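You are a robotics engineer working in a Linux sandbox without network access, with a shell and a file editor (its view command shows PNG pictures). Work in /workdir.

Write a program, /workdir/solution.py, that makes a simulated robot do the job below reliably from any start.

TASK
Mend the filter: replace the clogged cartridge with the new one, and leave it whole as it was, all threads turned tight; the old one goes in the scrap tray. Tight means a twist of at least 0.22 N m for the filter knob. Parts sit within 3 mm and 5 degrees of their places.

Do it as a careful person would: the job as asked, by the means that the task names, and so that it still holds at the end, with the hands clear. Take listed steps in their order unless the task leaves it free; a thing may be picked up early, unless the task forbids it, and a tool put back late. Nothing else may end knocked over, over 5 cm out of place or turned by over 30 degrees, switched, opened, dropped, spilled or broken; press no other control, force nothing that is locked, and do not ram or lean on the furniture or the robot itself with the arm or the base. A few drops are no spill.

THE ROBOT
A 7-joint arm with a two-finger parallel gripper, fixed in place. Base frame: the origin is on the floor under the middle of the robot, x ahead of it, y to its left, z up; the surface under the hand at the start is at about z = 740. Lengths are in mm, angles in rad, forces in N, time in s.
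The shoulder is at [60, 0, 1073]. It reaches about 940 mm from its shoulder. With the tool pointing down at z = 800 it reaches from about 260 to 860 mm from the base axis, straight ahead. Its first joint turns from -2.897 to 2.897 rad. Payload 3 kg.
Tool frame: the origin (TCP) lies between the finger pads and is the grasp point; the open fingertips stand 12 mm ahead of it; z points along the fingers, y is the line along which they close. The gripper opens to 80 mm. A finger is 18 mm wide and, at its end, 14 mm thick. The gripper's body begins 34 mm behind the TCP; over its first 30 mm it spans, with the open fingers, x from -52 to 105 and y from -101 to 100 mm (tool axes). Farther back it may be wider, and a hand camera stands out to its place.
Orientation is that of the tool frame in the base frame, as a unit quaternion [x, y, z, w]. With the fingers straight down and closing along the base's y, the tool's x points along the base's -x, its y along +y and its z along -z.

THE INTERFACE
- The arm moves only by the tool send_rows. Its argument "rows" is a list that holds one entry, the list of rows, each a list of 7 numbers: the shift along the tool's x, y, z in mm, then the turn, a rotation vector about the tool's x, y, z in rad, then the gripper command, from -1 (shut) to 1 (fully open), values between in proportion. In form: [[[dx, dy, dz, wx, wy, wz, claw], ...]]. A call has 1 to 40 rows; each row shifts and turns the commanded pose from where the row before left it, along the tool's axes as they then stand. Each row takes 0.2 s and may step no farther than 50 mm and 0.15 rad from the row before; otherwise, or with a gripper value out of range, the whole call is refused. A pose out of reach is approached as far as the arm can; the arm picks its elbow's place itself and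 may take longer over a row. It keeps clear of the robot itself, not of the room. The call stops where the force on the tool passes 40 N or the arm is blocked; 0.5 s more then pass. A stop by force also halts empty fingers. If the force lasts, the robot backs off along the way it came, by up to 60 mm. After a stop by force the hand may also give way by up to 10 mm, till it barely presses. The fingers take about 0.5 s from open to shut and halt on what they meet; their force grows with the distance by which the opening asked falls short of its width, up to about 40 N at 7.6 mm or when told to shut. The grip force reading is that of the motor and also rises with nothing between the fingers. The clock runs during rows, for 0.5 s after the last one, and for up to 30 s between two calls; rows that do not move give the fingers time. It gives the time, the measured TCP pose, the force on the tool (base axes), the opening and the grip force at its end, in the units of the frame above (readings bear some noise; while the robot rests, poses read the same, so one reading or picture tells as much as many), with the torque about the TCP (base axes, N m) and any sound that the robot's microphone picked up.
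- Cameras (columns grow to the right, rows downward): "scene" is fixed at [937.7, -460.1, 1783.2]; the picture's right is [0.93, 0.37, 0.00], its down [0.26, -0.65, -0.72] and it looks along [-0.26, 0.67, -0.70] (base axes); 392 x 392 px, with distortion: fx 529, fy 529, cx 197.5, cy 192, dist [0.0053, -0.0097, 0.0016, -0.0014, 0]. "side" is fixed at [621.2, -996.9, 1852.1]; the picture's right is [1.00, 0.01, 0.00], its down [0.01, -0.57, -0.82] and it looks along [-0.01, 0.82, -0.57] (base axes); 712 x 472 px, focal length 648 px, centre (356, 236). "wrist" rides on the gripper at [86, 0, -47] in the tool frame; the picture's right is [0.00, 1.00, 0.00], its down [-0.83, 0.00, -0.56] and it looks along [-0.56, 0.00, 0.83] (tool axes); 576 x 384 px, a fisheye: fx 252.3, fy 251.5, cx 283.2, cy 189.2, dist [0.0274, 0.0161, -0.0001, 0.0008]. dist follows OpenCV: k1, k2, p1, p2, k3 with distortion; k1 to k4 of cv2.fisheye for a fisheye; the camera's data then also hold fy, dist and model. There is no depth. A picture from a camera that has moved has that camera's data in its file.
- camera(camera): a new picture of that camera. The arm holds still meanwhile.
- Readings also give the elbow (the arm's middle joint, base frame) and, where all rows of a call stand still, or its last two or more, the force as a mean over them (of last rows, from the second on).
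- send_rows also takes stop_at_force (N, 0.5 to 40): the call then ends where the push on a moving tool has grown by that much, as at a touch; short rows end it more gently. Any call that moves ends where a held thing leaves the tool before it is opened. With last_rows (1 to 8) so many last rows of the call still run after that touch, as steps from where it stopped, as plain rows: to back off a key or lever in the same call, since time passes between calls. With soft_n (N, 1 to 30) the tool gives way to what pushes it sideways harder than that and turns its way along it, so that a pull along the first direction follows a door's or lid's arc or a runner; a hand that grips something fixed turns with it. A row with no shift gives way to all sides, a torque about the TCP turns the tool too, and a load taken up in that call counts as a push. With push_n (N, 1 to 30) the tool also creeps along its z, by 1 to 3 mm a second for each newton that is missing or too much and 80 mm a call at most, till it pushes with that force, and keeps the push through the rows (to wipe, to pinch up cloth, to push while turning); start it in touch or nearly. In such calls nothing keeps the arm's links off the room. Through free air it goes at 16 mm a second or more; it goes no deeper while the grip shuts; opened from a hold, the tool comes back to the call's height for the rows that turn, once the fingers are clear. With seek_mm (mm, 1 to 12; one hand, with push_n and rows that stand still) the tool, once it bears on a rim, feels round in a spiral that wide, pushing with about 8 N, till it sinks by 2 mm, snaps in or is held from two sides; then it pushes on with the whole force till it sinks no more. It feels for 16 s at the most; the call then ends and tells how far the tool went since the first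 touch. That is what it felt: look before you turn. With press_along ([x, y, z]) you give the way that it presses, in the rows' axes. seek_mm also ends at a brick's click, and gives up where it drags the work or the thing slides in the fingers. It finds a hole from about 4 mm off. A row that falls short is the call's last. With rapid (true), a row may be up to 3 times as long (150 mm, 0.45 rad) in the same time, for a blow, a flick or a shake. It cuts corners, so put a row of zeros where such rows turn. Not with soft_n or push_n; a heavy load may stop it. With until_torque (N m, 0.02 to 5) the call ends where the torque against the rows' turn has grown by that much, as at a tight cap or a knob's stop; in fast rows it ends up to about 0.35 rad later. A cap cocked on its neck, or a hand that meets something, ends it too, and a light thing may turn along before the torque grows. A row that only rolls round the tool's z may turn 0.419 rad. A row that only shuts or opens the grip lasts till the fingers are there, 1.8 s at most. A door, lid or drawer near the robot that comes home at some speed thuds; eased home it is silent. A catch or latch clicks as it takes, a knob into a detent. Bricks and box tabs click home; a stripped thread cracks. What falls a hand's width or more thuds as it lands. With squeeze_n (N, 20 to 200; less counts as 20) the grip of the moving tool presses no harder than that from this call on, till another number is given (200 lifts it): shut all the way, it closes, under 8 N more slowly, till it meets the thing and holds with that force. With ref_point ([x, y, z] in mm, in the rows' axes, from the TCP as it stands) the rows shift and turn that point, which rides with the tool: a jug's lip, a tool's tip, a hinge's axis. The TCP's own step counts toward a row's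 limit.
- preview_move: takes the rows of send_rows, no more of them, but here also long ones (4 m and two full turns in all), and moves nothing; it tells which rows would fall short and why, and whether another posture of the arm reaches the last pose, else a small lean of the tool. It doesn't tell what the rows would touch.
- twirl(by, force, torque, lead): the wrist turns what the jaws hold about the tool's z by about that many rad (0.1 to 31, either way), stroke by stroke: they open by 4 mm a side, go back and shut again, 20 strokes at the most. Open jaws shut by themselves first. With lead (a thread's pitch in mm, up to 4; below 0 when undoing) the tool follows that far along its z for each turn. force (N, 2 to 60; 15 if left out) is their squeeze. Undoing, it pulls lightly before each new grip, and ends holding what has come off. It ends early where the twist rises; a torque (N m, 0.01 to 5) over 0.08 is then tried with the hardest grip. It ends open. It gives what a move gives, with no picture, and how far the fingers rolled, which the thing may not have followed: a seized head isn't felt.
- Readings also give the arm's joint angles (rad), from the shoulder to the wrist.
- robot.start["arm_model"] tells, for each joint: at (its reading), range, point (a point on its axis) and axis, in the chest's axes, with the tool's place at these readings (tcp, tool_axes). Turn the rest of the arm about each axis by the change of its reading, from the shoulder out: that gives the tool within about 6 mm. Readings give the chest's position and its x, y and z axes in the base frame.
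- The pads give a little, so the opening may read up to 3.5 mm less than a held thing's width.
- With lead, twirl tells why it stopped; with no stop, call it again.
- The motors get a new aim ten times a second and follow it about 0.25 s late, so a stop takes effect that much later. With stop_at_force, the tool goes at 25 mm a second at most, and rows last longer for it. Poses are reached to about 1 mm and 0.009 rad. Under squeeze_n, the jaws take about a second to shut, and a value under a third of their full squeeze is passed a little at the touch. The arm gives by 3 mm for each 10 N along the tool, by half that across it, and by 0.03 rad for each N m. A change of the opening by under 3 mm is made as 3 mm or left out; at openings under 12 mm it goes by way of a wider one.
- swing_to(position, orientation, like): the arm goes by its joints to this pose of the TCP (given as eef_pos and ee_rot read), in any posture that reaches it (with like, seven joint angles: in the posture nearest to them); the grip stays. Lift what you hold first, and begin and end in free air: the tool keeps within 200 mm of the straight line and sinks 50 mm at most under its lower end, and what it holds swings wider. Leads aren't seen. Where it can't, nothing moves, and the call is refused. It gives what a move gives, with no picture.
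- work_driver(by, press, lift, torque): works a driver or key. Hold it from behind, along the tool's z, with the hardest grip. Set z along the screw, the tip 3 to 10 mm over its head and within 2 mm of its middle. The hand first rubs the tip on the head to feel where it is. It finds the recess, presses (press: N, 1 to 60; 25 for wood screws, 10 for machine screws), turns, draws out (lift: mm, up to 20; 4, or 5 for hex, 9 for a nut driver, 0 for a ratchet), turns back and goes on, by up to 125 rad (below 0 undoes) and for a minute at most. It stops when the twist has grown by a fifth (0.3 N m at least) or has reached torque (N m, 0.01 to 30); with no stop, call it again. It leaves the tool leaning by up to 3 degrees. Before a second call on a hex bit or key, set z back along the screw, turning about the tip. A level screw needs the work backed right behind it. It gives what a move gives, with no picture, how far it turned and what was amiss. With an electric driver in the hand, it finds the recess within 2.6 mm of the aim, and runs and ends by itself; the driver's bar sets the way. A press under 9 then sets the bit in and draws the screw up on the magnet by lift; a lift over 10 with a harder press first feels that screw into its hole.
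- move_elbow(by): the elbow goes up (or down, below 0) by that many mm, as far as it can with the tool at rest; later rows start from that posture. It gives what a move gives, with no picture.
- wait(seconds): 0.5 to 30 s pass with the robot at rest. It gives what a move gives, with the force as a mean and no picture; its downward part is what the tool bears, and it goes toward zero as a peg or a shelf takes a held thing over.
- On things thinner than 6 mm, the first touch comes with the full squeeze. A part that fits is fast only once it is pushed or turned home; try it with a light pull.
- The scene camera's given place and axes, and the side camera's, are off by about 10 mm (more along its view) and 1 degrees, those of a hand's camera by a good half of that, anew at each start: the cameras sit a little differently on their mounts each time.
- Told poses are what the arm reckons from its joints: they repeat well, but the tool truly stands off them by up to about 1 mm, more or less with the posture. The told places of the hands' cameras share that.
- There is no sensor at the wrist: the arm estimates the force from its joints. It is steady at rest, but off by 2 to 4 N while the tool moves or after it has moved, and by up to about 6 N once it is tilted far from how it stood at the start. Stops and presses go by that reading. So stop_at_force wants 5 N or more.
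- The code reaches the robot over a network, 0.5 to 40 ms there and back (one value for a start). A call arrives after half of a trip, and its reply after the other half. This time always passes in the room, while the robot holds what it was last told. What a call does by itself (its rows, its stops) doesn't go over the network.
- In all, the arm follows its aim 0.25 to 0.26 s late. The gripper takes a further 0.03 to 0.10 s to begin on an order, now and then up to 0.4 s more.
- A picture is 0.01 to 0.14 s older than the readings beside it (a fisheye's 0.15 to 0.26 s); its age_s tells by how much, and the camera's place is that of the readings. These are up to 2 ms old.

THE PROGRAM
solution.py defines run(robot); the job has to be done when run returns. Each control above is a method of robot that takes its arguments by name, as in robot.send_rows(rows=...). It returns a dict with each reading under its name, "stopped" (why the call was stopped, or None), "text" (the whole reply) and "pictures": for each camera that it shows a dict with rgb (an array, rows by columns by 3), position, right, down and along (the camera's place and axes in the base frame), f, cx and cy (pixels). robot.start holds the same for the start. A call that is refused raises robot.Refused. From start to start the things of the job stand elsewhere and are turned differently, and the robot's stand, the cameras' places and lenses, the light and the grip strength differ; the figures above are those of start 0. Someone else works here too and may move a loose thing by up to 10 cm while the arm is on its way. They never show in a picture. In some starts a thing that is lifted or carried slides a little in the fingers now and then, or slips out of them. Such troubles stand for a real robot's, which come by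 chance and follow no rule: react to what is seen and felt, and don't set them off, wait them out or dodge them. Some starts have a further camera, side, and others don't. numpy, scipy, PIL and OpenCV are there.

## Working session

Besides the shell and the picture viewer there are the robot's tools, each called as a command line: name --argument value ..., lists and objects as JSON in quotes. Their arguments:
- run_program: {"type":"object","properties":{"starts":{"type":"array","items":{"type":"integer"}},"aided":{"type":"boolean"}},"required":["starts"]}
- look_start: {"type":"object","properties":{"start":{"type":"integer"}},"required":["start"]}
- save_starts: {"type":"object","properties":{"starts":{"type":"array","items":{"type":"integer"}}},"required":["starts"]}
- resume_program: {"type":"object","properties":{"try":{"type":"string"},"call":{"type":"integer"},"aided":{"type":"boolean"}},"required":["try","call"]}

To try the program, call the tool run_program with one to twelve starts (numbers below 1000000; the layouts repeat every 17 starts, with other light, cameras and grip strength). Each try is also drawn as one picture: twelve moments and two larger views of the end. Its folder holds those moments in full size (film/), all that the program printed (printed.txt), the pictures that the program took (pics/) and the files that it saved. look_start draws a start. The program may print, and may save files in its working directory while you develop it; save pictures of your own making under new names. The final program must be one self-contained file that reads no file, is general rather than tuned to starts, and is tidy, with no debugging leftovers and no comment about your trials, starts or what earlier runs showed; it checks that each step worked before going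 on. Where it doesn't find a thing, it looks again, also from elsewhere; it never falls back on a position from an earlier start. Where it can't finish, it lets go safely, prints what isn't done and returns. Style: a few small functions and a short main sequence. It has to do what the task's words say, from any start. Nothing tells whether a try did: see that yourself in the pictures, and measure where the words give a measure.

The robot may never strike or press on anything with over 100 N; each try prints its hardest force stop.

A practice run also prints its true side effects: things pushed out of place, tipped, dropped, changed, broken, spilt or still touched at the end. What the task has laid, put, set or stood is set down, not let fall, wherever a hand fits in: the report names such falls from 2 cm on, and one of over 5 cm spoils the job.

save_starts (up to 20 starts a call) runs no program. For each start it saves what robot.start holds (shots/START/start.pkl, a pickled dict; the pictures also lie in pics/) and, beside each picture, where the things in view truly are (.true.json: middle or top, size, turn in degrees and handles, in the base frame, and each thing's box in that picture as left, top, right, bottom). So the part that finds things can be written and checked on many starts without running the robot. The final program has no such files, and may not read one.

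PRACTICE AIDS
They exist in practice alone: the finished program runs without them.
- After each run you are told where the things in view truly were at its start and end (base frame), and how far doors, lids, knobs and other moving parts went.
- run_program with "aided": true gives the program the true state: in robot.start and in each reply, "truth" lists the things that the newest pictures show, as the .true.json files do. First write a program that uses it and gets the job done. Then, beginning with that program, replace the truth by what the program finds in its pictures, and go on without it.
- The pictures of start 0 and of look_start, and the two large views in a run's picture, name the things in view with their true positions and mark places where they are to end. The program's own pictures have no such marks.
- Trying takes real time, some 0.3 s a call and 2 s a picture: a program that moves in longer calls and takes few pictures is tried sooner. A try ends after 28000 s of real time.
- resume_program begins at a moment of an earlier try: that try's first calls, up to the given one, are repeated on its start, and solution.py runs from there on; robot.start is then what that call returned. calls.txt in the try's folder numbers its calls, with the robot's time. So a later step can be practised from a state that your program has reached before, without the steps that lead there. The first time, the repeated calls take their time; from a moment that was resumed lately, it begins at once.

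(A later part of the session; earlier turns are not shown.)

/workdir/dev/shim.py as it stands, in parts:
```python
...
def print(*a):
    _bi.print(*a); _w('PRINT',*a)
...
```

run_program --starts '[101,202,303,404,505,606,707,808,909,1010,1111,1212]' --aided true

```text
start 101: the program ran to its end; ended at 731 s after 198 calls; force stops 0; side effects: none; picture: runs/023_start101/film.png
truly, at the start (base frame, mm): cartridge middle [807.0, 124.0, 789.0], turned 21.0 degrees; clear filter housing middle [739.0, 265.0, 818.0], turned -45.0 degrees; filter knob middle [739.0, 265.0, 883.0], turned -45.0 degrees; clogged cartridge middle [739.0, 265.0, 813.0], turned -45.0 degrees; scrap tray top [496.0, 425.0, 744.0], turned -19.0 degrees; scrap tray middle [496.0, 425.0, 752.0], turned -19.0 degrees
truly, at the end (base frame, mm): cartridge middle [739.0, 266.0, 813.0], turned 20.0 degrees; clear filter housing middle [739.0, 266.0, 818.0], turned -51.0 degrees; filter knob middle [739.0, 266.0, 883.0], turned -73.0 degrees; clogged cartridge middle [494.0, 430.0, 793.0], turned -42.0 degrees; scrap tray top [496.0, 425.0, 744.0], turned -19.0 degrees; filter base middle [746.0, 260.0, 813.0], turned -49.0 degrees; filter leaflet middle [996.0, 409.0, 873.0], turned -45.0 degrees; torch canister middle [940.0, 49.0, 775.0], turned -45.0 degrees; scrap tray middle [496.0, 425.0, 752.0], turned -19.0 degrees; syrup caddy leaflet middle [758.0, 651.0, 873.0], turned 135.0 degrees
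The filter has its new cartridge and is closed tight; the old one is in the tray.

start 202: the program ran to its end; ended at 770 s after 201 calls; force stops 0; side effects: none; picture: runs/023_start202/film.png
truly, at the start (base frame, mm): cartridge middle [870.0, 131.0, 789.0], turned 92.0 degrees; clear filter housing middle [774.0, 230.0, 818.0], turned -45.0 degrees; filter knob middle [774.0, 230.0, 883.0], turned -45.0 degrees; clogged cartridge middle [774.0, 230.0, 813.0], turned -45.0 degrees; scrap tray top [556.0, 360.0, 744.0], turned -51.0 degrees
truly, at the end (base frame, mm): cartridge middle [773.0, 235.0, 813.0], turned 91.0 degrees; clear filter housing middle [773.0, 235.0, 818.0], turned -44.0 degrees; filter knob middle [773.0, 234.0, 883.0], turned -69.0 degrees; clogged cartridge middle [553.0, 364.0, 793.0], turned -36.0 degrees; scrap tray top [556.0, 360.0, 744.0], turned -51.0 degrees; filter base middle [781.0, 229.0, 813.0], turned -43.0 degrees; filter leaflet middle [1031.0, 374.0, 873.0], turned -45.0 degrees; scrap tray middle [556.0, 360.0, 752.0], turned -51.0 degrees; torch canister middle [976.0, 14.0, 775.0], turned -45.0 degrees; syrup caddy leaflet middle [793.0, 616.0, 873.0], turned 135.0 degrees
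The filter has its new cartridge and is closed tight; the old one is in the tray.

start 303: the program ran to its end; ended at 707 s after 184 calls; force stops 0; side effects: none; picture: runs/023_start303/film.png
truly, at the start (base frame, mm): cartridge middle [550.0, 683.0, 789.0], turned -31.0 degrees; clear filter housing middle [385.0, 610.0, 818.0], turned 0.0 degrees; filter knob middle [385.0, 610.0, 883.0], turned 0.0 degrees; clogged cartridge middle [385.0, 610.0, 813.0], turned 0.0 degrees; scrap tray top [99.0, 563.0, 744.0], turned -23.0 degrees
truly, at the end (base frame, mm): cartridge middle [384.0, 610.0, 813.0], turned -23.0 degrees; clear filter housing middle [385.0, 611.0, 818.0], turned 1.0 degrees; filter knob middle [384.0, 610.0, 883.0], turned -26.0 degrees; clogged cartridge middle [101.0, 564.0, 793.0], turned 3.0 degrees; scrap tray top [99.0, 563.0, 744.0], turned -23.0 degrees; filter base middle [394.0, 612.0, 813.0], turned 1.0 degrees; filter leaflet middle [465.0, 894.0, 873.0], turned 0.0 degrees; torch canister middle [680.0, 600.0, 775.0], turned 0.0 degrees; scrap tray middle [99.0, 563.0, 752.0], turned -23.0 degrees; syrup caddy leaflet middle [125.0, 896.0, 873.0], turned -180.0 degrees
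The filter has its new cartridge and is closed tight; the old one is in the tray.

start 404: the program ran to its end; ended at 689 s after 180 calls; force stops 0; side effects: none; picture: runs/023_start404/film.png
truly, at the start (base frame, mm): cartridge middle [745.0, 26.0, 789.0], turned 167.0 degrees; clear filter housing middle [739.0, 265.0, 818.0], turned -45.0 degrees; filter knob middle [739.0, 265.0, 883.0], turned -45.0 degrees; clogged cartridge middle [739.0, 265.0, 813.0], turned -45.0 degrees; scrap tray top [500.0, 340.0, 744.0], turned -38.0 degrees; scrap tray middle [500.0, 340.0, 752.0], turned -38.0 degrees
truly, at the end (base frame, mm): cartridge middle [738.0, 266.0, 813.0], turned 165.0 degrees; clear filter housing middle [739.0, 266.0, 818.0], turned -47.0 degrees; filter knob middle [739.0, 266.0, 883.0], turned -60.0 degrees; clogged cartridge middle [503.0, 343.0, 793.0], turned -38.0 degrees; scrap tray top [500.0, 340.0, 744.0], turned -38.0 degrees; filter base middle [746.0, 261.0, 813.0], turned -45.0 degrees; filter leaflet middle [996.0, 409.0, 873.0], turned -45.0 degrees; scrap tray middle [500.0, 340.0, 752.0], turned -38.0 degrees; torch canister middle [940.0, 49.0, 775.0], turned -45.0 degrees; syrup caddy leaflet middle [758.0, 651.0, 873.0], turned 135.0 degrees
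The filter has its new cartridge and is closed tight; the old one is in the tray.

start 505: the program ran to its end; ended at 698 s after 186 calls; force stops 1, the hardest at 40 N; side effects: none; picture: runs/023_start505/film.png
truly, at the start (base frame, mm): cartridge middle [654.0, 268.0, 789.0], turned -110.0 degrees; clear filter housing middle [527.0, 406.0, 818.0], turned -45.0 degrees; filter knob middle [527.0, 406.0, 883.0], turned -45.0 degrees; clogged cartridge middle [527.0, 406.0, 813.0], turned -45.0 degrees; scrap tray top [299.0, 520.0, 744.0], turned -31.0 degrees; scrap tray middle [299.0, 520.0, 752.0], turned -31.0 degrees; filter base middle [535.0, 401.0, 813.0], turned -45.0 degrees
truly, at the end (base frame, mm): cartridge middle [527.0, 405.0, 813.0], turned -105.0 degrees; clear filter housing middle [526.0, 405.0, 818.0], turned -47.0 degrees; filter knob middle [526.0, 406.0, 883.0], turned -59.0 degrees; clogged cartridge middle [298.0, 525.0, 793.0], turned -41.0 degrees; scrap tray top [299.0, 520.0, 744.0], turned -31.0 degrees; filter base middle [534.0, 400.0, 813.0], turned -47.0 degrees; filter leaflet middle [784.0, 550.0, 873.0], turned -45.0 degrees; scrap tray middle [299.0, 520.0, 752.0], turned -31.0 degrees; torch canister middle [728.0, 191.0, 775.0], turned -45.0 degrees; syrup caddy leaflet middle [546.0, 793.0, 873.0], turned 135.0 degrees
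The filter has its new cartridge and is closed tight; the old one is in the tray.

start 606: the program ran to its end; ended at 727 s after 195 calls; force stops 0; side effects: none; picture: runs/023_start606/film.png
truly, at the start (base frame, mm): cartridge middle [663.0, 149.0, 789.0], turned 57.0 degrees; clear filter housing middle [633.0, 300.0, 818.0], turned -45.0 degrees; filter knob middle [633.0, 300.0, 883.0], turned -45.0 degrees; clogged cartridge middle [633.0, 300.0, 813.0], turned -45.0 degrees; scrap tray top [509.0, 506.0, 744.0], turned -38.0 degrees
truly, at the end (base frame, mm): cartridge middle [634.0, 301.0, 813.0], turned 58.0 degrees; clear filter housing middle [634.0, 301.0, 818.0], turned -48.0 degrees; filter knob middle [634.0, 301.0, 883.0], turned -60.0 degrees; clogged cartridge middle [508.0, 513.0, 793.0], turned -44.0 degrees; scrap tray top [509.0, 506.0, 744.0], turned -38.0 degrees; filter base middle [641.0, 296.0, 813.0], turned -47.0 degrees; filter leaflet middle [890.0, 444.0, 873.0], turned -45.0 degrees; scrap tray middle [509.0, 506.0, 752.0], turned -38.0 degrees; torch canister middle [834.0, 85.0, 775.0], turned -45.0 degrees; syrup caddy leaflet middle [652.0, 687.0, 873.0], turned 135.0 degrees
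Trying to fit the new cartridge: the new cartridge slipped out of the fingers
The filter has its new cartridge and is closed tight; the old one is in the tray.

start 707: the program ran to its end; ended at 714 s after 185 calls; force stops 0; side effects: none; picture: runs/023_start707/film.png
truly, at the start (base frame, mm): cartridge middle [866.0, 98.0, 789.0], turned -3.0 degrees; clear filter housing middle [704.0, 230.0, 818.0], turned -45.0 degrees; filter knob middle [704.0, 230.0, 883.0], turned -45.0 degrees; clogged cartridge middle [704.0, 230.0, 813.0], turned -45.0 degrees; scrap tray top [579.0, 478.0, 744.0], turned -72.0 degrees
truly, at the end (base frame, mm): cartridge middle [704.0, 228.0, 813.0], turned -16.0 degrees; clear filter housing middle [703.0, 229.0, 818.0], turned -48.0 degrees; filter knob middle [703.0, 229.0, 883.0], turned -76.0 degrees; clogged cartridge middle [574.0, 479.0, 793.0], turned -23.0 degrees; scrap tray top [579.0, 478.0, 744.0], turned -72.0 degrees; filter base middle [711.0, 223.0, 813.0], turned -46.0 degrees; filter leaflet middle [961.0, 374.0, 873.0], turned -45.0 degrees; torch canister middle [905.0, 14.0, 775.0], turned -45.0 degrees; scrap tray middle [579.0, 478.0, 752.0], turned -72.0 degrees; syrup caddy leaflet middle [722.0, 616.0, 873.0], turned 135.0 degrees
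The filter has its new cartridge and is closed tight; the old one is in the tray.

start 808: the program ran to its end; ended at 712 s after 181 calls; force stops 0; side effects: none; picture: runs/023_start808/film.png
truly, at the start (base frame, mm): cartridge middle [490.0, 289.0, 789.0], turned -33.0 degrees; clear filter housing middle [633.0, 301.0, 818.0], turned -45.0 degrees; filter knob middle [633.0, 301.0, 883.0], turned -45.0 degrees; clogged cartridge middle [633.0, 301.0, 813.0], turned -45.0 degrees; scrap tray top [422.0, 449.0, 744.0], turned -65.0 degrees; scrap tray middle [422.0, 449.0, 752.0], turned -65.0 degrees
truly, at the end (base frame, mm): cartridge middle [633.0, 300.0, 813.0], turned -31.0 degrees; clear filter housing middle [634.0, 300.0, 818.0], turned -47.0 degrees; filter knob middle [633.0, 300.0, 883.0], turned -131.0 degrees; clogged cartridge middle [419.0, 453.0, 793.0], turned -41.0 degrees; scrap tray top [423.0, 449.0, 744.0], turned -65.0 degrees; filter base middle [641.0, 295.0, 813.0], turned -46.0 degrees; filter leaflet middle [890.0, 445.0, 873.0], turned -45.0 degrees; scrap tray middle [423.0, 449.0, 752.0], turned -65.0 degrees; torch canister middle [834.0, 85.0, 775.0], turned -45.0 degrees; syrup caddy leaflet middle [651.0, 687.0, 873.0], turned 135.0 degrees
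The filter has its new cartridge and is closed tight; the old one is in the tray.

start 909: the program ran to its end; ended at 837 s after 249 calls; force stops 0; side effects: none; picture: runs/023_start909/film.png
truly, at the start (base frame, mm): cartridge middle [914.0, 79.0, 789.0], turned -120.0 degrees; clear filter housing middle [810.0, 194.0, 818.0], turned -45.0 degrees; filter knob middle [810.0, 194.0, 883.0], turned -45.0 degrees; clogged cartridge middle [810.0, 194.0, 813.0], turned -45.0 degrees; scrap tray top [653.0, 317.0, 744.0], turned -34.0 degrees
truly, at the end (base frame, mm): cartridge middle [809.0, 194.0, 813.0], turned -121.0 degrees; clear filter housing middle [810.0, 195.0, 818.0], turned -47.0 degrees; filter knob middle [809.0, 194.0, 883.0], turned -76.0 degrees; clogged cartridge middle [656.0, 322.0, 793.0], turned -41.0 degrees; scrap tray top [653.0, 317.0, 744.0], turned -34.0 degrees; filter base middle [817.0, 189.0, 813.0], turned -46.0 degrees; scrap tray middle [653.0, 317.0, 752.0], turned -34.0 degrees; filter leaflet middle [1067.0, 338.0, 873.0], turned -45.0 degrees; torch canister middle [1011.0, -21.0, 775.0], turned -45.0 degrees; syrup caddy leaflet middle [828.0, 581.0, 873.0], turned 135.0 degrees
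Trying to fit the new cartridge: the new cartridge slipped out of the fingers
Trying to screw the knob on: the knob slipped out of the fingers
The filter has its new cartridge and is closed tight; the old one is in the tray.

start 1010: the program ran to its end; ended at 729 s after 202 calls; force stops 0; side effects: none; picture: runs/023_start1010/film.png
truly, at the start (base frame, mm): cartridge middle [782.0, 172.0, 789.0], turned -85.0 degrees; clear filter housing middle [704.0, 300.0, 818.0], turned -45.0 degrees; filter knob middle [704.0, 300.0, 883.0], turned -45.0 degrees; clogged cartridge middle [704.0, 300.0, 813.0], turned -45.0 degrees; scrap tray top [555.0, 544.0, 744.0], turned -35.0 degrees
truly, at the end (base frame, mm): cartridge middle [702.0, 300.0, 813.0], turned -82.0 degrees; clear filter housing middle [702.0, 300.0, 818.0], turned -56.0 degrees; filter knob middle [702.0, 300.0, 883.0], turned -85.0 degrees; clogged cartridge middle [553.0, 552.0, 793.0], turned -44.0 degrees; scrap tray top [555.0, 544.0, 744.0], turned -35.0 degrees; filter base middle [710.0, 295.0, 813.0], turned -44.0 degrees; filter leaflet middle [961.0, 444.0, 873.0], turned -45.0 degrees; torch canister middle [905.0, 85.0, 775.0], turned -45.0 degrees; scrap tray middle [555.0, 544.0, 752.0], turned -35.0 degrees; syrup caddy leaflet middle [722.0, 687.0, 873.0], turned 135.0 degrees
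Trying to put the housing on: the housing slipped out of the fingers
The filter has its new cartridge and is closed tight; the old one is in the tray.

start 1111: the program ran to its end; ended at 701 s after 177 calls; force stops 0; side effects: none; picture: runs/023_start1111/film.png
truly, at the start (base frame, mm): cartridge middle [741.0, 55.0, 789.0], turned 23.0 degrees; clear filter housing middle [774.0, 230.0, 818.0], turned -45.0 degrees; filter knob middle [774.0, 230.0, 883.0], turned -45.0 degrees; clogged cartridge middle [774.0, 230.0, 813.0], turned -45.0 degrees; scrap tray top [596.0, 343.0, 744.0], turned -16.0 degrees; scrap tray middle [596.0, 343.0, 752.0], turned -16.0 degrees
truly, at the end (base frame, mm): cartridge middle [775.0, 229.0, 813.0], turned 27.0 degrees; clear filter housing middle [775.0, 230.0, 818.0], turned -46.0 degrees; filter knob middle [774.0, 229.0, 883.0], turned -63.0 degrees; clogged cartridge middle [600.0, 347.0, 793.0], turned -40.0 degrees; scrap tray top [596.0, 343.0, 744.0], turned -16.0 degrees; filter base middle [782.0, 224.0, 813.0], turned -46.0 degrees; scrap tray middle [596.0, 343.0, 752.0], turned -16.0 degrees; filter leaflet middle [1032.0, 374.0, 873.0], turned -45.0 degrees; torch canister middle [976.0, 14.0, 775.0], turned -45.0 degrees; syrup caddy leaflet middle [793.0, 616.0, 873.0], turned 135.0 degrees
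The filter has its new cartridge and is closed tight; the old one is in the tray.

start 1212: the program ran to its end; ended at 689 s after 178 calls; force stops 0; side effects: none; picture: runs/023_start1212/film.png
truly, at the start (base frame, mm): cartridge middle [817.0, 85.0, 789.0], turned -148.0 degrees; clear filter housing middle [739.0, 265.0, 818.0], turned -45.0 degrees; filter knob middle [739.0, 265.0, 883.0], turned -45.0 degrees; clogged cartridge middle [739.0, 265.0, 813.0], turned -45.0 degrees; scrap tray top [491.0, 385.0, 744.0], turned -29.0 degrees; scrap tray middle [491.0, 385.0, 752.0], turned -29.0 degrees
truly, at the end (base frame, mm): cartridge middle [740.0, 264.0, 813.0], turned -144.0 degrees; clear filter housing middle [739.0, 264.0, 818.0], turned -46.0 degrees; filter knob middle [739.0, 265.0, 883.0], turned -59.0 degrees; clogged cartridge middle [490.0, 391.0, 793.0], turned -44.0 degrees; scrap tray top [491.0, 385.0, 744.0], turned -29.0 degrees; filter base middle [747.0, 260.0, 813.0], turned -45.0 degrees; filter leaflet middle [996.0, 409.0, 873.0], turned -45.0 degrees; torch canister middle [940.0, 49.0, 775.0], turned -45.0 degrees; scrap tray middle [491.0, 385.0, 752.0], turned -29.0 degrees; syrup caddy leaflet middle [758.0, 651.0, 873.0], turned 135.0 degrees
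The filter has its new cartridge and is closed tight; the old one is in the tray.
```

```bash
cd /workdir/dev && python sum.py 023; grep -n "passed its limit" -B8 -A3 ../runs/023_start505/log.txt | cut -c1-260; grep -h "twir" ../runs/023_start{101,808,505}/log.txt | cut -c1-300
```

```text
023_start101 real 819 s, cpu 8 twists [0.27, 0.25, 0.32, 0.35, 0.41, 0.28, 0.61]
   tak-knob:0.0,-6.0/-1.0 tak-hous:-0.0,-8.7/0.3 scr-clog:-0.3,-5.6/-0.2 put-new:0.9,-7.4/1.2 put-hous:0.6,-8.7/0.1 put-knob:-0.0,-6.5/-0.3
023_start202 real 913 s, cpu 9 twists [0.26, 0.49, 0.22, 0.4, 0.2, 0.26, 0.7]
   tak-knob:-0.0,-6.0/0.4 tak-hous:0.9,-7.6/0.2 scr-clog:0.0,-6.2/0.5 put-new:-2.7,-5.5/15.3 put-hous:0.1,-8.4/0.3 put-knob:0.1,-5.5/-0.1 put-knob:0.1,-5.5/-0.1
   seek put-knob   #149 send 4r [0. 0. 0.] c-1.00 {'push_n': 8, 'seek_mm': 5, 'press_along': [-0.0013601836247893466, -0.004260575177648983, 0.9999899986498177]} t513.2 [772.2, 232.8, 893.7] F [-0.8, -6.1, 6.2] Tz 0.1 gap 35.6  the tool went since the first touch: [-1.7, 2.9, -1.0]
023_start303 real 777 s, cpu 8 twists [0.23, 0.29, 0.57]
   tak-knob:0.0,-6.1/-0.4 tak-hous:0.4,-8.2/1.1 scr-clog:0.7,-6.0/0.8 put-new:-3.4,-5.8/20.8 put-hous:0.1,-9.2/0.8 put-knob:-0.3,-5.6/-0.2
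023_start404 real 805 s, cpu 8 twists [0.35, 0.48]
   tak-knob:0.0,-6.2/-0.2 tak-hous:0.1,-8.5/0.6 scr-clog:-0.5,-6.5/0.5 put-new:0.6,-6.5/1.0 put-hous:0.6,-8.4/0.3 put-knob:-0.7,-5.4/-0.1
023_start505 real 800 s, cpu 8 twists [0.12, 0.29, 0.32, 0.38, 0.58]
   tak-knob:-0.1,-6.0/0.2 tak-hous:-0.2,-8.4/0.2 scr-clog:0.6,-7.1/0.5 put-new:-0.9,-7.2/1.0 put-hous:-0.1,-9.1/0.1 put-knob:0.4,-5.4/-0.4
   #62 send 11r [-0.1  0.  30.9] c-1.00 {'stop_at_force': 7} t286.4 [511.1, 232.5, 840.2] F [0.7, 0.3, 0.6] Tz 0.06 gap 57.9 STOP stopped in row 7: the force on the tool passed its limit at 40 N (the readings are from after
023_start606 real 844 s, cpu 9 twists [0.17, 0.45, 0.5]
   tak-knob:-0.0,-6.0/0.1 tak-hous:-0.4,-7.9/-0.4 scr-clog:-0.3,-6.5/-0.0 put-new:0.3,-7.6/0.6 put-hous:-0.1,-8.5/-0.2 put-knob:-0.4,-6.2/-0.2
   #98 send 40r [  65.6  133.4 -160.6] c-1.00  t364.8 [663.0, 146.9, 873.8] F [0.3, 1.6, -1.6] Tz -0.15 gap 21.7 STOP stopped in row 4: the held thing left the tool
  PRINT Trying to fit the new cartridge: the new cartridge slipped out of the fingers
023_start707 real 808 s, cpu 8 twists [0.11, 0.36, 0.33, 0.44]
   tak-knob:-0.0,-6.1/0.2 tak-hous:-0.5,-8.7/0.6 scr-clog:0.3,-6.7/1.2 put-new:2.8,-5.8/-14.2 put-hous:-0.2,-8.7/0.5 put-knob:-0.6,-5.3/-0.0
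023_start808 real 814 s, cpu 9 twists [0.25, 0.43, 0.58]
   tak-knob:-0.0,-6.1/0.4 tak-hous:0.4,-9.2/0.7 scr-clog:0.1,-6.8/0.6 put-new:0.1,-6.8/1.0 put-hous:-0.1,-8.7/0.7 put-knob:-0.3,-6.1/0.1
023_start909 real 884 s, cpu 14 twists [0.25, 0.31, 0.28, 0.55]
   tak-knob:0.1,-6.0/-0.6 tak-hous:0.4,-8.6/0.1 scr-clog:-0.0,-6.7/0.8 put-new:-3.7,-4.1/25.3 put-hous:-0.2,-8.2/0.4 put-knob:4.9,-3.4/-55.0 put-knob:-0.1,-6.3/-0.2
   #98 send 39r [ -25.6  149.1 -165.5] c-1.00  t362.2 [914.0, 78.4, 887.6] F [0.1, -1.2, -0.8] Tz 0.1 gap 0.0 STOP stopped in row 5: the held thing left the tool
  PRINT Trying to fit the new cartridge: the new cartridge slipped out of the fingers
   #154 send 38r [-114.1  127.8 -160.5] c-1.00  t483.8 [749.4, 79.4, 778.5] F [0.6, -1.5, 0.0] Tz -0.05 gap 0.0 STOP stopped in row 9: the held thing left the tool
  PRINT Trying to screw the knob on: the knob slipped out of the fingers
   >> grasp . knob Hold(knob [ 4.9  0.  -3.4] tilt -55 turn 10)
   >> right_knob . knob
023_start1010 real 780 s, cpu 10 twists [0.33, 0.42, 0.43]
   tak-knob:0.0,-6.1/-0.6 tak-hous:-0.2,-7.6/0.2 scr-clog:-0.1,-7.2/0.5 put-new:-0.1,-6.7/0.9 put-hous:-0.5,-8.4/0.5 put-knob:-1.0,-6.2/-0.0
   #124 send 37r [ -89.4  141.1 -160.6] c-1.00  t424.6 [673.3, 203.2, 886.9] F [1.4, 1.0, -1.1] Tz 0.09 gap 28.0 STOP stopped in row 13: the held thing left the tool
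  PRINT Trying to put the housing on: the housing slipped out of the fingers
023_start1111 real 772 s, cpu 8 twists [0.39, 0.45]
   tak-knob:-0.0,-6.1/-0.4 tak-hous:0.8,-8.4/-0.0 scr-clog:0.6,-7.2/0.5 put-new:0.9,-7.5/0.8 put-hous:0.3,-8.6/0.2 put-knob:0.1,-5.9/-0.3
023_start1212 real 758 s, cpu 8 twists [0.42, 0.47]
   tak-knob:-0.1,-6.2/0.6 tak-hous:-0.2,-8.1/0.1 scr-clog:0.7,-5.7/0.8 put-new:0.4,-7.8/0.7 put-hous:0.0,-7.8/0.0 put-knob:0.1,-6.0/-0.1
101-   = low_way . Pose([511.1 233.7 840.3] yaw-az 10 tilt -0) -> 261 261 261 261 261 237 148 148 148 115 115 115 115 115 
102-  #58 send 40r [ 98.8 -98.9  17.8] c-1.00  t280.9 [513.9, 266.5, 855.5] F [-0.4, 1.9, -0.3] Tz 0.06 gap 57.9  
103-  #59 send 8r [ 22.7 -24.4   0. ] c-1.00  t283.0 [511.0, 233.6, 855.5] F [-0.1, 0.7, -1.4] Tz -0.07 gap 57.9  
104-  #60 camera wrist
105-     TRUE N[654.0, 268.0, 789.0] y-110.0 t0 H[511.0, 234.0, 809.0] y-49.0 t0 K[387.0, 306.0, 751.0] y-31.0 t0 O[527.0, 406.0, 813.0] y-45.0 t0 T[299.0, 520.0, 752.0] y-31.0 t0
106-   = check_hold . . -> None offset [-0.16 -0.   -8.36] tilt 0.2
107->> stand . [511.2  233.78 740.  ]
108-  #61 send 4r [-0.1  0.   0. ] c-1.00  t284.4 [510.9, 233.6, 855.5] F [0.0, 0.7, -1.5] Tz -0.07 gap 57.9  
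109:  #62 send 11r [-0.1  0.  30.9] c-1.00 {'stop_at_force': 7} t286.4 [511.1, 232.5, 840.2] F [0.7, 0.3, 0.6] Tz 0.06 gap 57.9 STOP stopped in row 7: the force on the tool passed its limit at 40 N (the readings are from after the stop) stops so far: 1, the ha
110-  #63 send 2r [0. 0. 0.] c1.00  t287.5 [510.7, 233.6, 840.1] F [0.8, 0.1, 0.7] Tz 0.03 gap 79.9  stops so far: 1, the hardest at 40 N
111-  #64 send 5r [ -0.1  -0.1 -45. ] c1.00  t289.0 [510.9, 232.3, 884.8] F [0.4, -0.4, -1.1] Tz 0.09 gap 79.9  stops so far: 1, the hardest at 40 N
112->> scrap . clogged cartridge
  #38 twir {'force': 30, 'by': -25, 'lead': -1.0} t139.4 [738.9, 265.6, 890.5] F [-0.2, 1.0, -0.6] Tz 0.04 gap 55.7  fingers rolled: -16.249 | strokes: 7
  #39 twir {'force': 30, 'by': -25, 'lead': -1.0} t202.3 [738.9, 265.5, 892.8] F [-1.3, 1.5, -0.2] Tz 0.0 gap 54.9  fingers rolled: -12.566 | strokes: 5
  #40 twir {'force': 30, 'by': -25, 'lead': -1.0} t249.1 [739.0, 264.8, 899.7] F [-0.6, 1.7, -1.2] Tz -0.16 gap 35.8 STOP it has come off its thread and is still held fingers rolled: -9.425 | strokes: 4
  #157 twir {'force': 30, 'by': 14, 'lead': 1.0, 'torque': 0.15} t556.6 [739.1, 265.1, 891.1] F [-1.5, 1.8, -0.3] Tz -0.14 gap 56.8  fingers rolled: 13.998 | strokes: 6
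  #158 twir {'force': 30, 'by': 14, 'lead': 1.0, 'torque': 0.15} t620.5 [738.5, 265.2, 889.7] F [-0.6, 0.6, 0.5] Tz -0.04 gap 56.6  fingers rolled: 13.998 | strokes: 6
  #159 twir {'force': 30, 'by': 14, 'lead': 1.0, 'torque': 0.15} t669.5 [738.6, 265.2, 887.7] F [0.0, 1.1, 0.6] Tz -0.05 gap 55.7 STOP the twist at the wrist rose to the torque asked for fingers rolled: 9.634 | strokes: 6
  #39 twir {'force': 30, 'by': -25, 'lead': -1.0} t147.3 [632.3, 300.2, 891.2] F [0.5, -1.7, 0.9] Tz -0.02 gap 54.8  fingers rolled: -16.424 | strokes: 7
  #40 twir {'force': 30, 'by': -25, 'lead': -1.0} t209.9 [632.3, 300.4, 893.2] F [-1.0, -0.5, 0.2] Tz -0.08 gap 54.8  fingers rolled: -12.566 | strokes: 5
  #41 twir {'force': 30, 'by': -25, 'lead': -1.0} t255.5 [632.4, 300.0, 899.2] F [0.4, -0.1, 0.7] Tz 0.0 gap 35.8 STOP it has come off its thread and is still held fingers rolled: -9.425 | strokes: 4
  #158 twir {'force': 30, 'by': 14, 'lead': 1.0, 'torque': 0.15} t560.8 [632.3, 300.2, 893.4] F [1.2, -1.1, 1.7] Tz 0.01 gap 56.8  fingers rolled: 13.998 | strokes: 6
  #159 twir {'force': 30, 'by': 14, 'lead': 1.0, 'torque': 0.15} t624.1 [632.2, 300.4, 892.4] F [0.4, -0.6, -0.1] Tz 0.09 gap 55.8  fingers rolled: 13.998 | strokes: 6
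  #160 twir {'force': 30, 'by': 14, 'lead': 1.0, 'torque': 0.15} t675.2 [632.2, 299.6, 891.1] F [2.3, -0.1, 0.3] Tz 0.03 gap 54.8 STOP the twist at the wrist rose to the torque asked for fingers rolled: 9.233 | strokes: 6
  #36 twir {'force': 30, 'by': -25, 'lead': -1.0} t127.5 [526.8, 405.9, 890.0] F [0.8, 0.1, -0.5] Tz -0.1 gap 57.2  fingers rolled: -16.406 | strokes: 6
  #37 twir {'force': 30, 'by': -25, 'lead': -1.0} t201.0 [526.6, 405.8, 892.9] F [1.0, 0.8, 0.3] Tz -0.06 gap 57.2  fingers rolled: -15.708 | strokes: 6
  #38 twir {'force': 30, 'by': -25, 'lead': -1.0} t231.3 [526.8, 406.3, 899.4] F [1.7, 0.2, -1.5] Tz -0.12 gap 37.1 STOP it has come off its thread and is still held fingers rolled: -6.283 | strokes: 3
  #155 twir {'force': 30, 'by': 14, 'lead': 1.0, 'torque': 0.15} t535.8 [527.4, 405.6, 891.6] F [0.1, -0.4, 0.8] Tz 0.06 gap 54.8  stops so far: 1, the hardest at 40 N | fingers rolled: 13.998 | strokes: 6
  #156 twir {'force': 30, 'by': 14, 'lead': 1.0, 'torque': 0.15} t598.8 [526.4, 406.0, 890.3] F [0.8, -1.1, -0.3] Tz 0.06 gap 54.7  stops so far: 1, the hardest at 40 N | fingers rolled: 13.998 | strokes: 6
  #157 twir {'force': 30, 'by': 14, 'lead': 1.0, 'torque': 0.15} t649.0 [526.5, 406.1, 889.4] F [1.5, -1.1, 0.5] Tz 0.04 gap 55.1 STOP the twist at the wrist rose to the torque asked for stops so far: 1, the hardest at 40 N | fingers rolled: 9.39 | strokes: 6
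```

View /workdir/runs/023_start909/film.png

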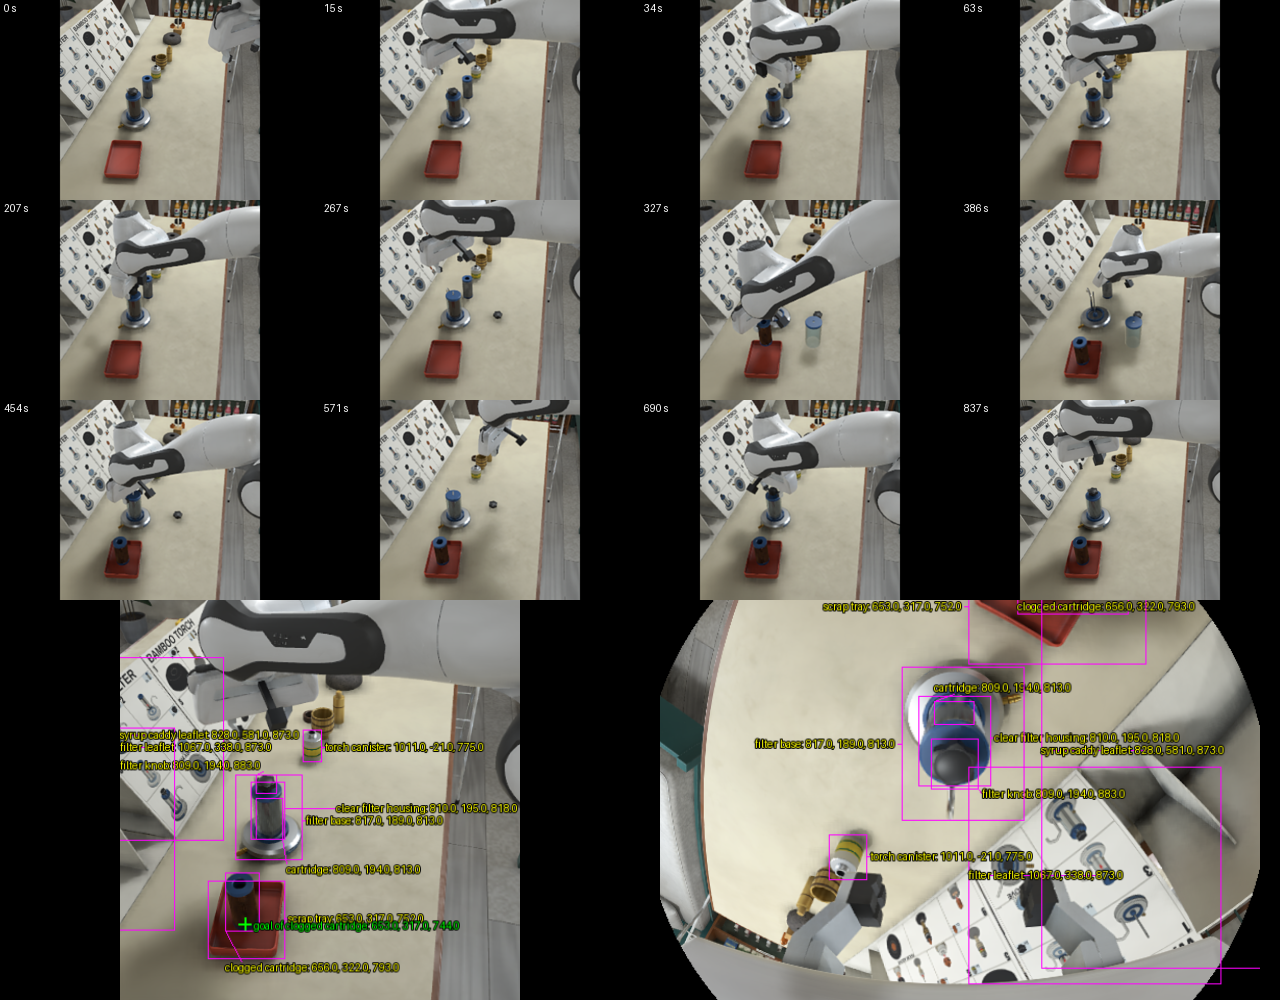

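```bash
cd /workdir/dev && grep -il "crack" ../runs/*/log.txt; for s in 202 101 505; do awk '/>> tighten/{p=1} p' ../runs/023_start$s/log.txt | grep -A40 "squeeze_n" | grep -v "squeeze_n" | cut -c1-170; echo; done; cat x_knob.py | head -40
```

```text
  #174 send 11r [ 0.  0. 10.] c-1.00  t725.9 [774.0, 233.7, 887.9] F [-8.6, -7.0, 17.9] Tz 0.39 gap 36.9  
  #175 send 2r [  0.   0. -10.] c-1.00  t727.0 [773.9, 233.7, 887.9] F [0.4, -4.9, 2.3] Tz 0.25 gap 36.9  
  #176 send 2r [0. 0. 0.] c0.48  t729.4 [773.9, 233.7, 887.9] F [-0.2, 0.1, 2.0] Tz 0.13 gap 58.9  
  #178 send 11r [ 0.  0. 10.] c-1.00  t733.3 [774.0, 233.8, 887.9] F [-8.1, -3.4, 16.8] Tz 0.48 gap 36.9  
  #179 send 2r [  0.   0. -10.] c-1.00  t734.2 [774.0, 233.8, 887.8] F [0.1, -1.6, 0.5] Tz 0.5 gap 36.9  
  #180 send 2r [0. 0. 0.] c0.48  t735.4 [773.7, 234.7, 887.9] F [1.1, 0.5, 0.7] Tz -0.01 gap 58.9  
  #182 send 11r [ 0.  0. 10.] c-1.00  t739.2 [773.9, 234.4, 887.6] F [-5.6, -5.4, 14.3] Tz 0.34 gap 36.9  
  #183 send 2r [  0.   0. -10.] c-1.00  t740.2 [773.9, 234.4, 887.6] F [0.8, -2.2, -0.3] Tz 0.26 gap 36.9  
  #184 send 2r [0. 0. 0.] c0.48  t741.3 [773.9, 234.8, 888.3] F [0.4, 0.1, -0.1] Tz 0.12 gap 58.9  
  #186 send 11r [ 0.  0. 10.] c-1.00  t745.2 [774.6, 234.1, 888.0] F [-3.0, -3.8, 14.7] Tz 0.53 gap 37.2  
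  #187 send 2r [  0.   0. -10.] c-1.00  t746.1 [774.6, 234.1, 888.0] F [2.6, -1.8, -0.1] Tz 0.45 gap 37.2  
  #188 send 2r [0. 0. 0.] c0.48  t747.3 [773.5, 234.9, 887.7] F [0.7, 0.8, 0.3] Tz 0.13 gap 59.2  
  #190 send 11r [ 0.  0. 10.] c-1.00  t751.6 [774.4, 234.0, 886.9] F [-2.5, -2.6, 15.1] Tz 0.25 gap 37.2  
  #191 send 2r [  0.   0. -10.] c-1.00  t752.6 [774.4, 234.0, 886.9] F [3.9, -0.6, 1.6] Tz 0.25 gap 37.2  
  #192 send 2r [0. 0. 0.] c0.48  t754.1 [774.4, 234.0, 886.9] F [0.5, 0.6, 1.7] Tz 0.05 gap 59.2  
  #194 send 11r [ 0.  0. 10.] c-1.00  t758.5 [775.4, 233.8, 887.1] F [-0.1, -2.8, 14.0] Tz 0.28 gap 36.9  
  #195 send 2r [  0.   0. -10.] c-1.00  t759.5 [775.4, 233.8, 887.1] F [4.7, -0.7, -0.4] Tz 0.14 gap 36.9  
  #196 send 2r [0. 0. 0.] c0.48  t761.0 [775.4, 233.8, 887.1] F [0.7, 0.4, 0.9] Tz 0.02 gap 58.9  
  #198 send 11r [ 0.  0. 10.] c-1.00  t765.4 [775.3, 233.5, 887.1] F [-1.4, -3.6, 15.6] Tz 0.91 gap 36.9  
  #199 send 2r [  0.   0. -10.] c-1.00  t766.3 [775.1, 233.3, 887.2] F [5.0, -1.5, 1.1] Tz 0.43 gap 36.9  
  #200 send 2r [0. 0. 0.] c0.48  t767.9 [775.1, 233.3, 887.1] F [0.8, 0.4, 1.1] Tz 0.21 gap 58.9  
>> free_hand .
  #201 send 8r [  -0.3   -0.1 -120.9] c0.48  t770.0 [774.0, 234.2, 1009.5] F [0.6, -0.7, 1.0] Tz -0.01 gap 58.9  
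PRINT The filter has its new cartridge and is closed tight; the old one is in the tray.
real 913 s, cpu 9

  #171 send 11r [ 0.  0. 10.] c-1.00  t690.6 [738.7, 265.7, 887.5] F [-9.3, -2.6, 18.2] Tz 0.17 gap 36.7  
  #172 send 2r [  0.   0. -10.] c-1.00  t691.5 [738.7, 265.7, 887.5] F [-2.2, 0.9, 1.8] Tz 0.15 gap 36.7  
  #173 send 2r [0. 0. 0.] c0.48  t692.6 [738.5, 266.3, 887.5] F [-1.6, 0.6, 2.0] Tz -0.1 gap 58.8  
  #175 send 11r [ 0.  0. 10.] c-1.00  t696.5 [738.7, 265.7, 887.5] F [-9.3, -1.0, 17.8] Tz 0.13 gap 36.7  
  #176 send 2r [  0.   0. -10.] c-1.00  t697.4 [738.7, 265.7, 887.5] F [-0.6, 2.1, 1.1] Tz 0.04 gap 36.7  
  #177 send 2r [0. 0. 0.] c0.48  t698.5 [738.7, 265.7, 887.5] F [0.2, 1.9, 0.8] Tz -0.12 gap 58.8  
  #179 send 11r [ 0.  0. 10.] c-1.00  t702.8 [738.8, 265.8, 887.4] F [-7.3, -2.9, 17.2] Tz 0.18 gap 36.7  
  #180 send 2r [  0.   0. -10.] c-1.00  t703.7 [738.7, 265.8, 887.4] F [0.4, 0.4, 0.6] Tz 0.15 gap 36.7  
  #181 send 2r [0. 0. 0.] c0.48  t704.8 [738.7, 265.9, 887.4] F [-0.2, 1.8, -0.1] Tz -0.14 gap 58.8  
  #183 send 11r [ 0.  0. 10.] c-1.00  t708.7 [738.8, 265.9, 887.4] F [-8.8, -3.3, 18.0] Tz 0.3 gap 36.7  
  #184 send 2r [  0.   0. -10.] c-1.00  t709.6 [738.8, 265.9, 887.3] F [-0.9, 0.1, 0.6] Tz 0.18 gap 36.7  
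  #185 send 2r [0. 0. 0.] c0.48  t710.7 [738.8, 265.9, 887.3] F [-0.8, 1.0, 0.2] Tz -0.05 gap 58.8  
  #187 send 11r [ 0.  0. 10.] c-1.00  t714.5 [739.1, 266.0, 887.1] F [-8.2, -1.8, 16.5] Tz 0.31 gap 37.0  
  #188 send 2r [  0.   0. -10.] c-1.00  t715.4 [739.1, 266.0, 887.1] F [0.9, 0.4, 0.7] Tz 0.23 gap 37.0  
  #189 send 2r [0. 0. 0.] c0.48  t716.5 [738.7, 266.1, 887.5] F [-0.6, 0.7, 0.6] Tz -0.1 gap 58.8  
  #191 send 11r [ 0.  0. 10.] c-1.00  t720.9 [739.4, 265.8, 887.1] F [-5.0, -4.5, 17.2] Tz 0.21 gap 37.0  
  #192 send 2r [  0.   0. -10.] c-1.00  t721.8 [739.3, 265.7, 887.1] F [4.2, -0.2, 0.8] Tz 0.11 gap 37.0  
  #193 send 2r [0. 0. 0.] c0.48  t722.7 [738.5, 266.6, 887.0] F [0.3, 0.9, 0.0] Tz -0.07 gap 59.1  
  #195 send 11r [ 0.  0. 10.] c-1.00  t726.5 [738.7, 267.0, 886.8] F [-4.6, -0.4, 14.3] Tz 0.51 gap 37.5  
  #196 send 2r [  0.   0. -10.] c-1.00  t727.4 [738.8, 266.8, 886.8] F [1.8, 2.2, -0.2] Tz 0.39 gap 37.5  
  #197 send 2r [0. 0. 0.] c0.48  t728.5 [738.5, 265.4, 887.9] F [-1.1, 2.0, -1.2] Tz -0.1 gap 59.4  
>> free_hand .
  #198 send 8r [   0.2   -0.3 -120.1] c0.48  t730.7 [738.3, 265.6, 1007.6] F [-0.2, 0.2, -0.1] Tz -0.06 gap 59.4  
PRINT The filter has its new cartridge and is closed tight; the old one is in the tray.
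real 819 s, cpu 8

  #167 send 11r [ 0.  0. 10.] c-1.00  t667.7 [527.0, 406.5, 886.7] F [-0.7, -3.6, 18.5] Tz 0.13 gap 35.8  stops so far: 1, the hardest at 40 N
  #168 send 2r [  0.   0. -10.] c-1.00  t668.7 [527.0, 406.4, 886.7] F [4.1, -1.1, 0.4] Tz 0.1 gap 35.8  stops so far: 1, the hardest at 40 N
  #169 send 2r [0. 0. 0.] c0.48  t670.6 [527.0, 406.4, 886.7] F [0.4, -1.4, 0.4] Tz 0.01 gap 58.9  stops so far: 1, the hardest at 40 N
  #171 send 11r [ 0.  0. 10.] c-1.00  t674.5 [527.1, 406.4, 886.7] F [-2.7, -3.4, 19.3] Tz 0.39 gap 35.8  stops so far: 1, the hardest at 40 N
  #172 send 2r [  0.   0. -10.] c-1.00  t675.4 [527.0, 406.4, 886.7] F [4.0, 0.0, -2.4] Tz 0.21 gap 35.8  stops so far: 1, the hardest at 40 N
  #173 send 2r [0. 0. 0.] c0.48  t677.0 [527.0, 406.4, 886.7] F [0.7, -1.3, -0.2] Tz 0.1 gap 58.9  stops so far: 1, the hardest at 40 N
  #175 send 11r [ 0.  0. 10.] c-1.00  t681.2 [527.1, 406.4, 886.7] F [-1.3, -3.0, 18.7] Tz 0.46 gap 35.8  stops so far: 1, the hardest at 40 N
  #176 send 2r [  0.   0. -10.] c-1.00  t682.2 [527.1, 406.1, 886.7] F [3.6, 0.1, -2.3] Tz 0.23 gap 35.8  stops so far: 1, the hardest at 40 N
  #177 send 2r [0. 0. 0.] c0.48  t683.7 [527.1, 406.1, 886.7] F [0.4, -1.1, 0.5] Tz 0.14 gap 58.9  stops so far: 1, the hardest at 40 N
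  #179 send 11r [ 0.  0. 10.] c-1.00  t687.6 [527.2, 406.1, 886.7] F [-0.6, -3.3, 19.8] Tz 0.38 gap 35.8  stops so far: 1, the hardest at 40 N
  #180 send 2r [  0.   0. -10.] c-1.00  t688.5 [527.1, 405.6, 886.5] F [4.4, -0.9, -1.6] Tz 0.22 gap 35.8  stops so far: 1, the hardest at 40 N
  #181 send 2r [0. 0. 0.] c0.48  t689.7 [526.7, 406.0, 887.9] F [-0.1, -0.5, 0.0] Tz 0.0 gap 58.9  stops so far: 1, the hardest at 40 N
  #183 send 11r [ 0.  0. 10.] c-1.00  t693.5 [527.1, 405.5, 887.7] F [-3.2, -4.5, 21.1] Tz 0.7 gap 35.8  stops so far: 1, the hardest at 40 N
  #184 send 2r [  0.   0. -10.] c-1.00  t694.5 [526.9, 405.3, 887.6] F [2.7, -0.6, 0.0] Tz 0.44 gap 35.8  stops so far: 1, the hardest at 40 N
  #185 send 2r [0. 0. 0.] c0.48  t696.0 [526.9, 405.3, 887.6] F [0.3, -1.2, -0.1] Tz 0.12 gap 58.9  stops so far: 1, the hardest at 40 N
>> free_hand .
  #186 send 8r [  -1.    -0.1 -120.4] c0.48  t698.1 [527.4, 406.0, 1008.1] F [-0.4, -0.5, -1.3] Tz -0.01 gap 58.9  stops so far: 1, the hardest at 40 N
PRINT The filter has its new cartridge and is closed tight; the old one is in the tray.
real 800 s, cpu 8


def _blob(b,v,F,half=260):
    cells=grid(at(F,TABLE+17),half,1.5); m=(v.read(v.colour['grey']*(1-v.colour['blue']*0)*(np.arange(384)[:,None]<v.finger_row-10),cells)>0.5)
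    m&=(b.table.room_at(cells)>0)
    m=ndimage.binary_opening(m,iterations=2); lab,n=ndimage.label(m); best=None
    for i in range(1,n+1):
        P=cells[lab==i]; A=len(P)*2.25; c=P.mean(0); w,V=np.linalg.eigh(np.cov(P[:,:2].T))
        if 400<A<1400 and w[1]<150 and apart(c,b.axis)>70 and apart(c,b.new.top)>60 and (best is None or apart(c,F)<apart(best[0],F)): best=(c,np.arctan2(V[1,0],V[0,0]),A,np.sqrt(w))
    return best
def run(robot):
    rng=np.random.default_rng(int(abs(robot.start['eef_pos'][0])*10))
    b=Bench(Arm(_Proxy(robot))); arm=b.arm
    survey(b); find_part(b,b.knob); unscrew(b); arm.hold=None; arm.rise()
    F=b.free_spot(b.knob); F=F+(F-at(b.axis,TABLE))*0.15
    for k in range(12):
        yaw=azimuth(F)+rng.uniform(-0.6,0.6)
        if k%3==2 and t0>0.4:
            arm.travel(Pose(at(F,TABLE+60),yaw,-0.873)); arm.lower(Pose(F,yaw,-0.873),TABLE+17); _w('EXP set down'); arm.open(70); arm.rise()
        else:
            H=rng.choice([60,100,170]); t=rng.uniform(-0.7,0.5)
            arm.travel(Pose(at(F,TABLE+H),yaw,t)); _w('EXP drop',H,t); arm.claw=0.6
            arm.send([(rng.uniform(-12,12),rng.uniform(-12,12),0,0,0,0)]*2+[STILL]*8); arm.rise()
        arm.open(70)
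        for off in (0,-150):
            arm.travel(b.viewpoint(F+off*heading(azimuth(F)),TRAVEL+40)); r=_blob(b,arm.look(),F)
            if r: break
        if not r: _w('EXP lost'); return
        c=r[0]; y=azimuth(c)
        arm.move(b.viewpoint(c,TABLE+190)); r=_blob(b,arm.look(),c,60) or r
        _w('EXP over',arm.robot.n,*r[0][:2].round(1),r[2],r[3])
        arm.move(b.viewpoint(c+75*heading(y),TABLE+170)); r=_blob(b,arm.look(),c,60) or r
        _w('EXP plumb',arm.robot.n,*r[0][:2].round(1),r[2],r[3])
        c=r[0]; y=r[1]+np.pi*np.round((y-r[1])/np.pi) if r[3][1]>1.25*r[3][0] else y
        if apart(c,b.axis)<150 or apart(c,b.new.top)<140 or apart(c,b.tray.mean(0))<100: _w('EXP too near'); return
        t0=0.52 if k%3==1 else 0.0
        arm.move(Pose(at(c,TABLE+60),y,t0)); arm.lower(Pose(c,y,t0),TABLE+17.5); arm.shut(30); _w('EXP gap',arm.gap); arm.rise(TABLE+80)
```

```bash
cd /workdir/dev && cat > ../solution.py <<'E'
import numpy as np
def run(robot):
    S=[0,0,0,0,0,0]
    def go(rows,c,**k): return robot.send_rows(rows=[[list(r)+[c] for r in rows]],**k)
    go([S]*2,-1,squeeze_n=200)
    r=go([[0,0,2,0,0,0]]*5+[S]*3,-1); print('base',r['wrist_torque'][2],r['wrist_force'])
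    o=[]
    for i in range(45):
        r=go([[0,0,0,0,0,-0.02]]+[S]*2,-1); o.append(r['wrist_torque'][2])
    print(' '.join('%.2f'%x for x in o))
E
grep -n "twir" -B2 ../runs/023_start202/log.txt | head -4 | cut -c1-150; grep -n "twir" -B2 ../runs/023_start1111/log.txt | head -4 | cut -c1-150; tail -8 ../runs/023_start1111/log.txt | cut -c1-150; ls ../runs/023_start202 | grep -v "^c[0-9]\|^state"; tail -3 ../runs/023_start202/calls.txt
```

```text
60-  #36 send 4r [-0.5 -0.2 21.3] c0.48  t71.5 [774.2, 230.1, 922.9] F [0.5, 1.1, 0.7] Tz 0.2 gap 58.9  
61-  #37 send 12r [-0.1 -0.4 34.9] c0.48 {'stop_at_force': 7} t74.4 [774.3, 229.8, 887.9] F [0.1, 0.5, 1.1] Tz 0.26 gap 58.9  
62:  #38 twir {'force': 30, 'by': -25, 'lead': -1.0} t136.6 [774.4, 229.4, 890.2] F [0.7, 0.5, 1.5] Tz 0.14 gap 56.4  fingers rolled: -13.107 | stroke
63:  #39 twir {'force': 30, 'by': -25, 'lead': -1.0} t199.0 [774.2, 229.7, 891.8] F [0.5, 1.0, 0.6] Tz 0.03 gap 55.8  fingers rolled: -12.566 | stroke
58-  #34 send 4r [ 0.1 -0.1 20.9] c0.48  t58.7 [774.0, 229.1, 923.3] F [0.5, 0.7, -0.9] Tz 0.08 gap 59.0  
59-  #35 send 12r [-0.4 -0.1 35.3] c0.48 {'stop_at_force': 7} t61.6 [774.1, 229.1, 887.9] F [0.0, 0.2, -0.6] Tz 0.06 gap 59.0  
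60:  #36 twir {'force': 30, 'by': -25, 'lead': -1.0} t129.1 [774.2, 229.6, 890.2] F [0.9, 0.6, -1.6] Tz -0.06 gap 56.9  fingers rolled: -16.232 | stro
61:  #37 twir {'force': 30, 'by': -25, 'lead': -1.0} t206.7 [774.6, 229.7, 892.8] F [0.4, -0.1, -1.5] Tz -0.03 gap 54.7  fingers rolled: -15.708 | str
  #173 send 2r [0. 0. 0.] c-1.00 {'squeeze_n': 200} t693.8 [774.5, 229.5, 887.9] F [0.1, -0.6, -0.8] Tz 0.16 gap 35.8  
  #174 send 11r [ 0.  0. 10.] c-1.00  t696.5 [774.6, 229.5, 887.8] F [-4.0, -1.8, 14.4] Tz 0.5 gap 35.8  
  #175 send 2r [  0.   0. -10.] c-1.00  t697.4 [774.6, 229.5, 887.8] F [-0.3, -0.5, -0.4] Tz 0.54 gap 35.8  
  #176 send 2r [0. 0. 0.] c0.48  t698.5 [774.7, 229.5, 887.8] F [0.0, -0.5, -0.3] Tz 0.05 gap 58.9  
>> free_hand .
  #177 send 8r [   0.5    0.  -120.2] c0.48  t700.6 [774.3, 229.1, 1008.0] F [0.3, 0.6, -1.9] Tz -0.1 gap 58.9  
PRINT The filter has its new cartridge and is closed tight; the old one is in the tray.
real 772 s, cpu 8
calls.txt
film
film.png
log.txt
pics
printed.txt
solution.py
199 766.3 s send_rows
200 767.9 s send_rows
201 770.0 s send_rows
```

resume_program --try "023_start1111" --call 35

```text
start 1111: the program ran to its end; ended at 115 s after 47 calls; force stops 0; side effects: wf knob is still touched; picture: runs/024_start1111/film.png
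truly, at the start (base frame, mm): cartridge middle [741.0, 55.0, 789.0], turned 23.0 degrees; clear filter housing middle [774.0, 230.0, 818.0], turned -45.0 degrees; filter knob middle [774.0, 230.0, 883.0], turned -45.0 degrees; clogged cartridge middle [774.0, 230.0, 813.0], turned -45.0 degrees; scrap tray top [596.0, 343.0, 744.0], turned -16.0 degrees; scrap tray middle [596.0, 343.0, 752.0], turned -16.0 degrees
truly, at the end (base frame, mm): cartridge middle [741.0, 55.0, 789.0], turned 23.0 degrees; clear filter housing middle [775.0, 229.0, 818.0], turned -45.0 degrees; filter knob middle [775.0, 229.0, 883.0], turned -2.0 degrees; clogged cartridge middle [775.0, 229.0, 813.0], turned -45.0 degrees; scrap tray top [596.0, 343.0, 744.0], turned -16.0 degrees; filter base middle [783.0, 224.0, 813.0], turned -45.0 degrees; scrap tray middle [596.0, 343.0, 752.0], turned -16.0 degrees; filter leaflet middle [1032.0, 374.0, 873.0], turned -45.0 degrees; torch canister middle [976.0, 14.0, 775.0], turned -45.0 degrees; syrup caddy leaflet middle [793.0, 616.0, 873.0], turned 135.0 degrees; torch basket middle [1036.0, -53.0, 775.0], turned -45.0 degrees
base 0.11 [-8.3, 0.1, 15.2]
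0.10 0.15 0.09 0.14 0.12 0.17 0.06 -0.11 0.00 0.07 0.02 -0.09 -0.06 0.07 0.04 0.03 0.01 -0.05 -0.10 -0.07 0.00 0.05 0.04 0.09 0.09 0.10 0.04 0.05 0.04 0.02 0.02 0.04 0.09 0.09 0.06 0.09 0.12 0.08 0.06 0.03 0.05 0.05 0.08 0.04 0.08
```

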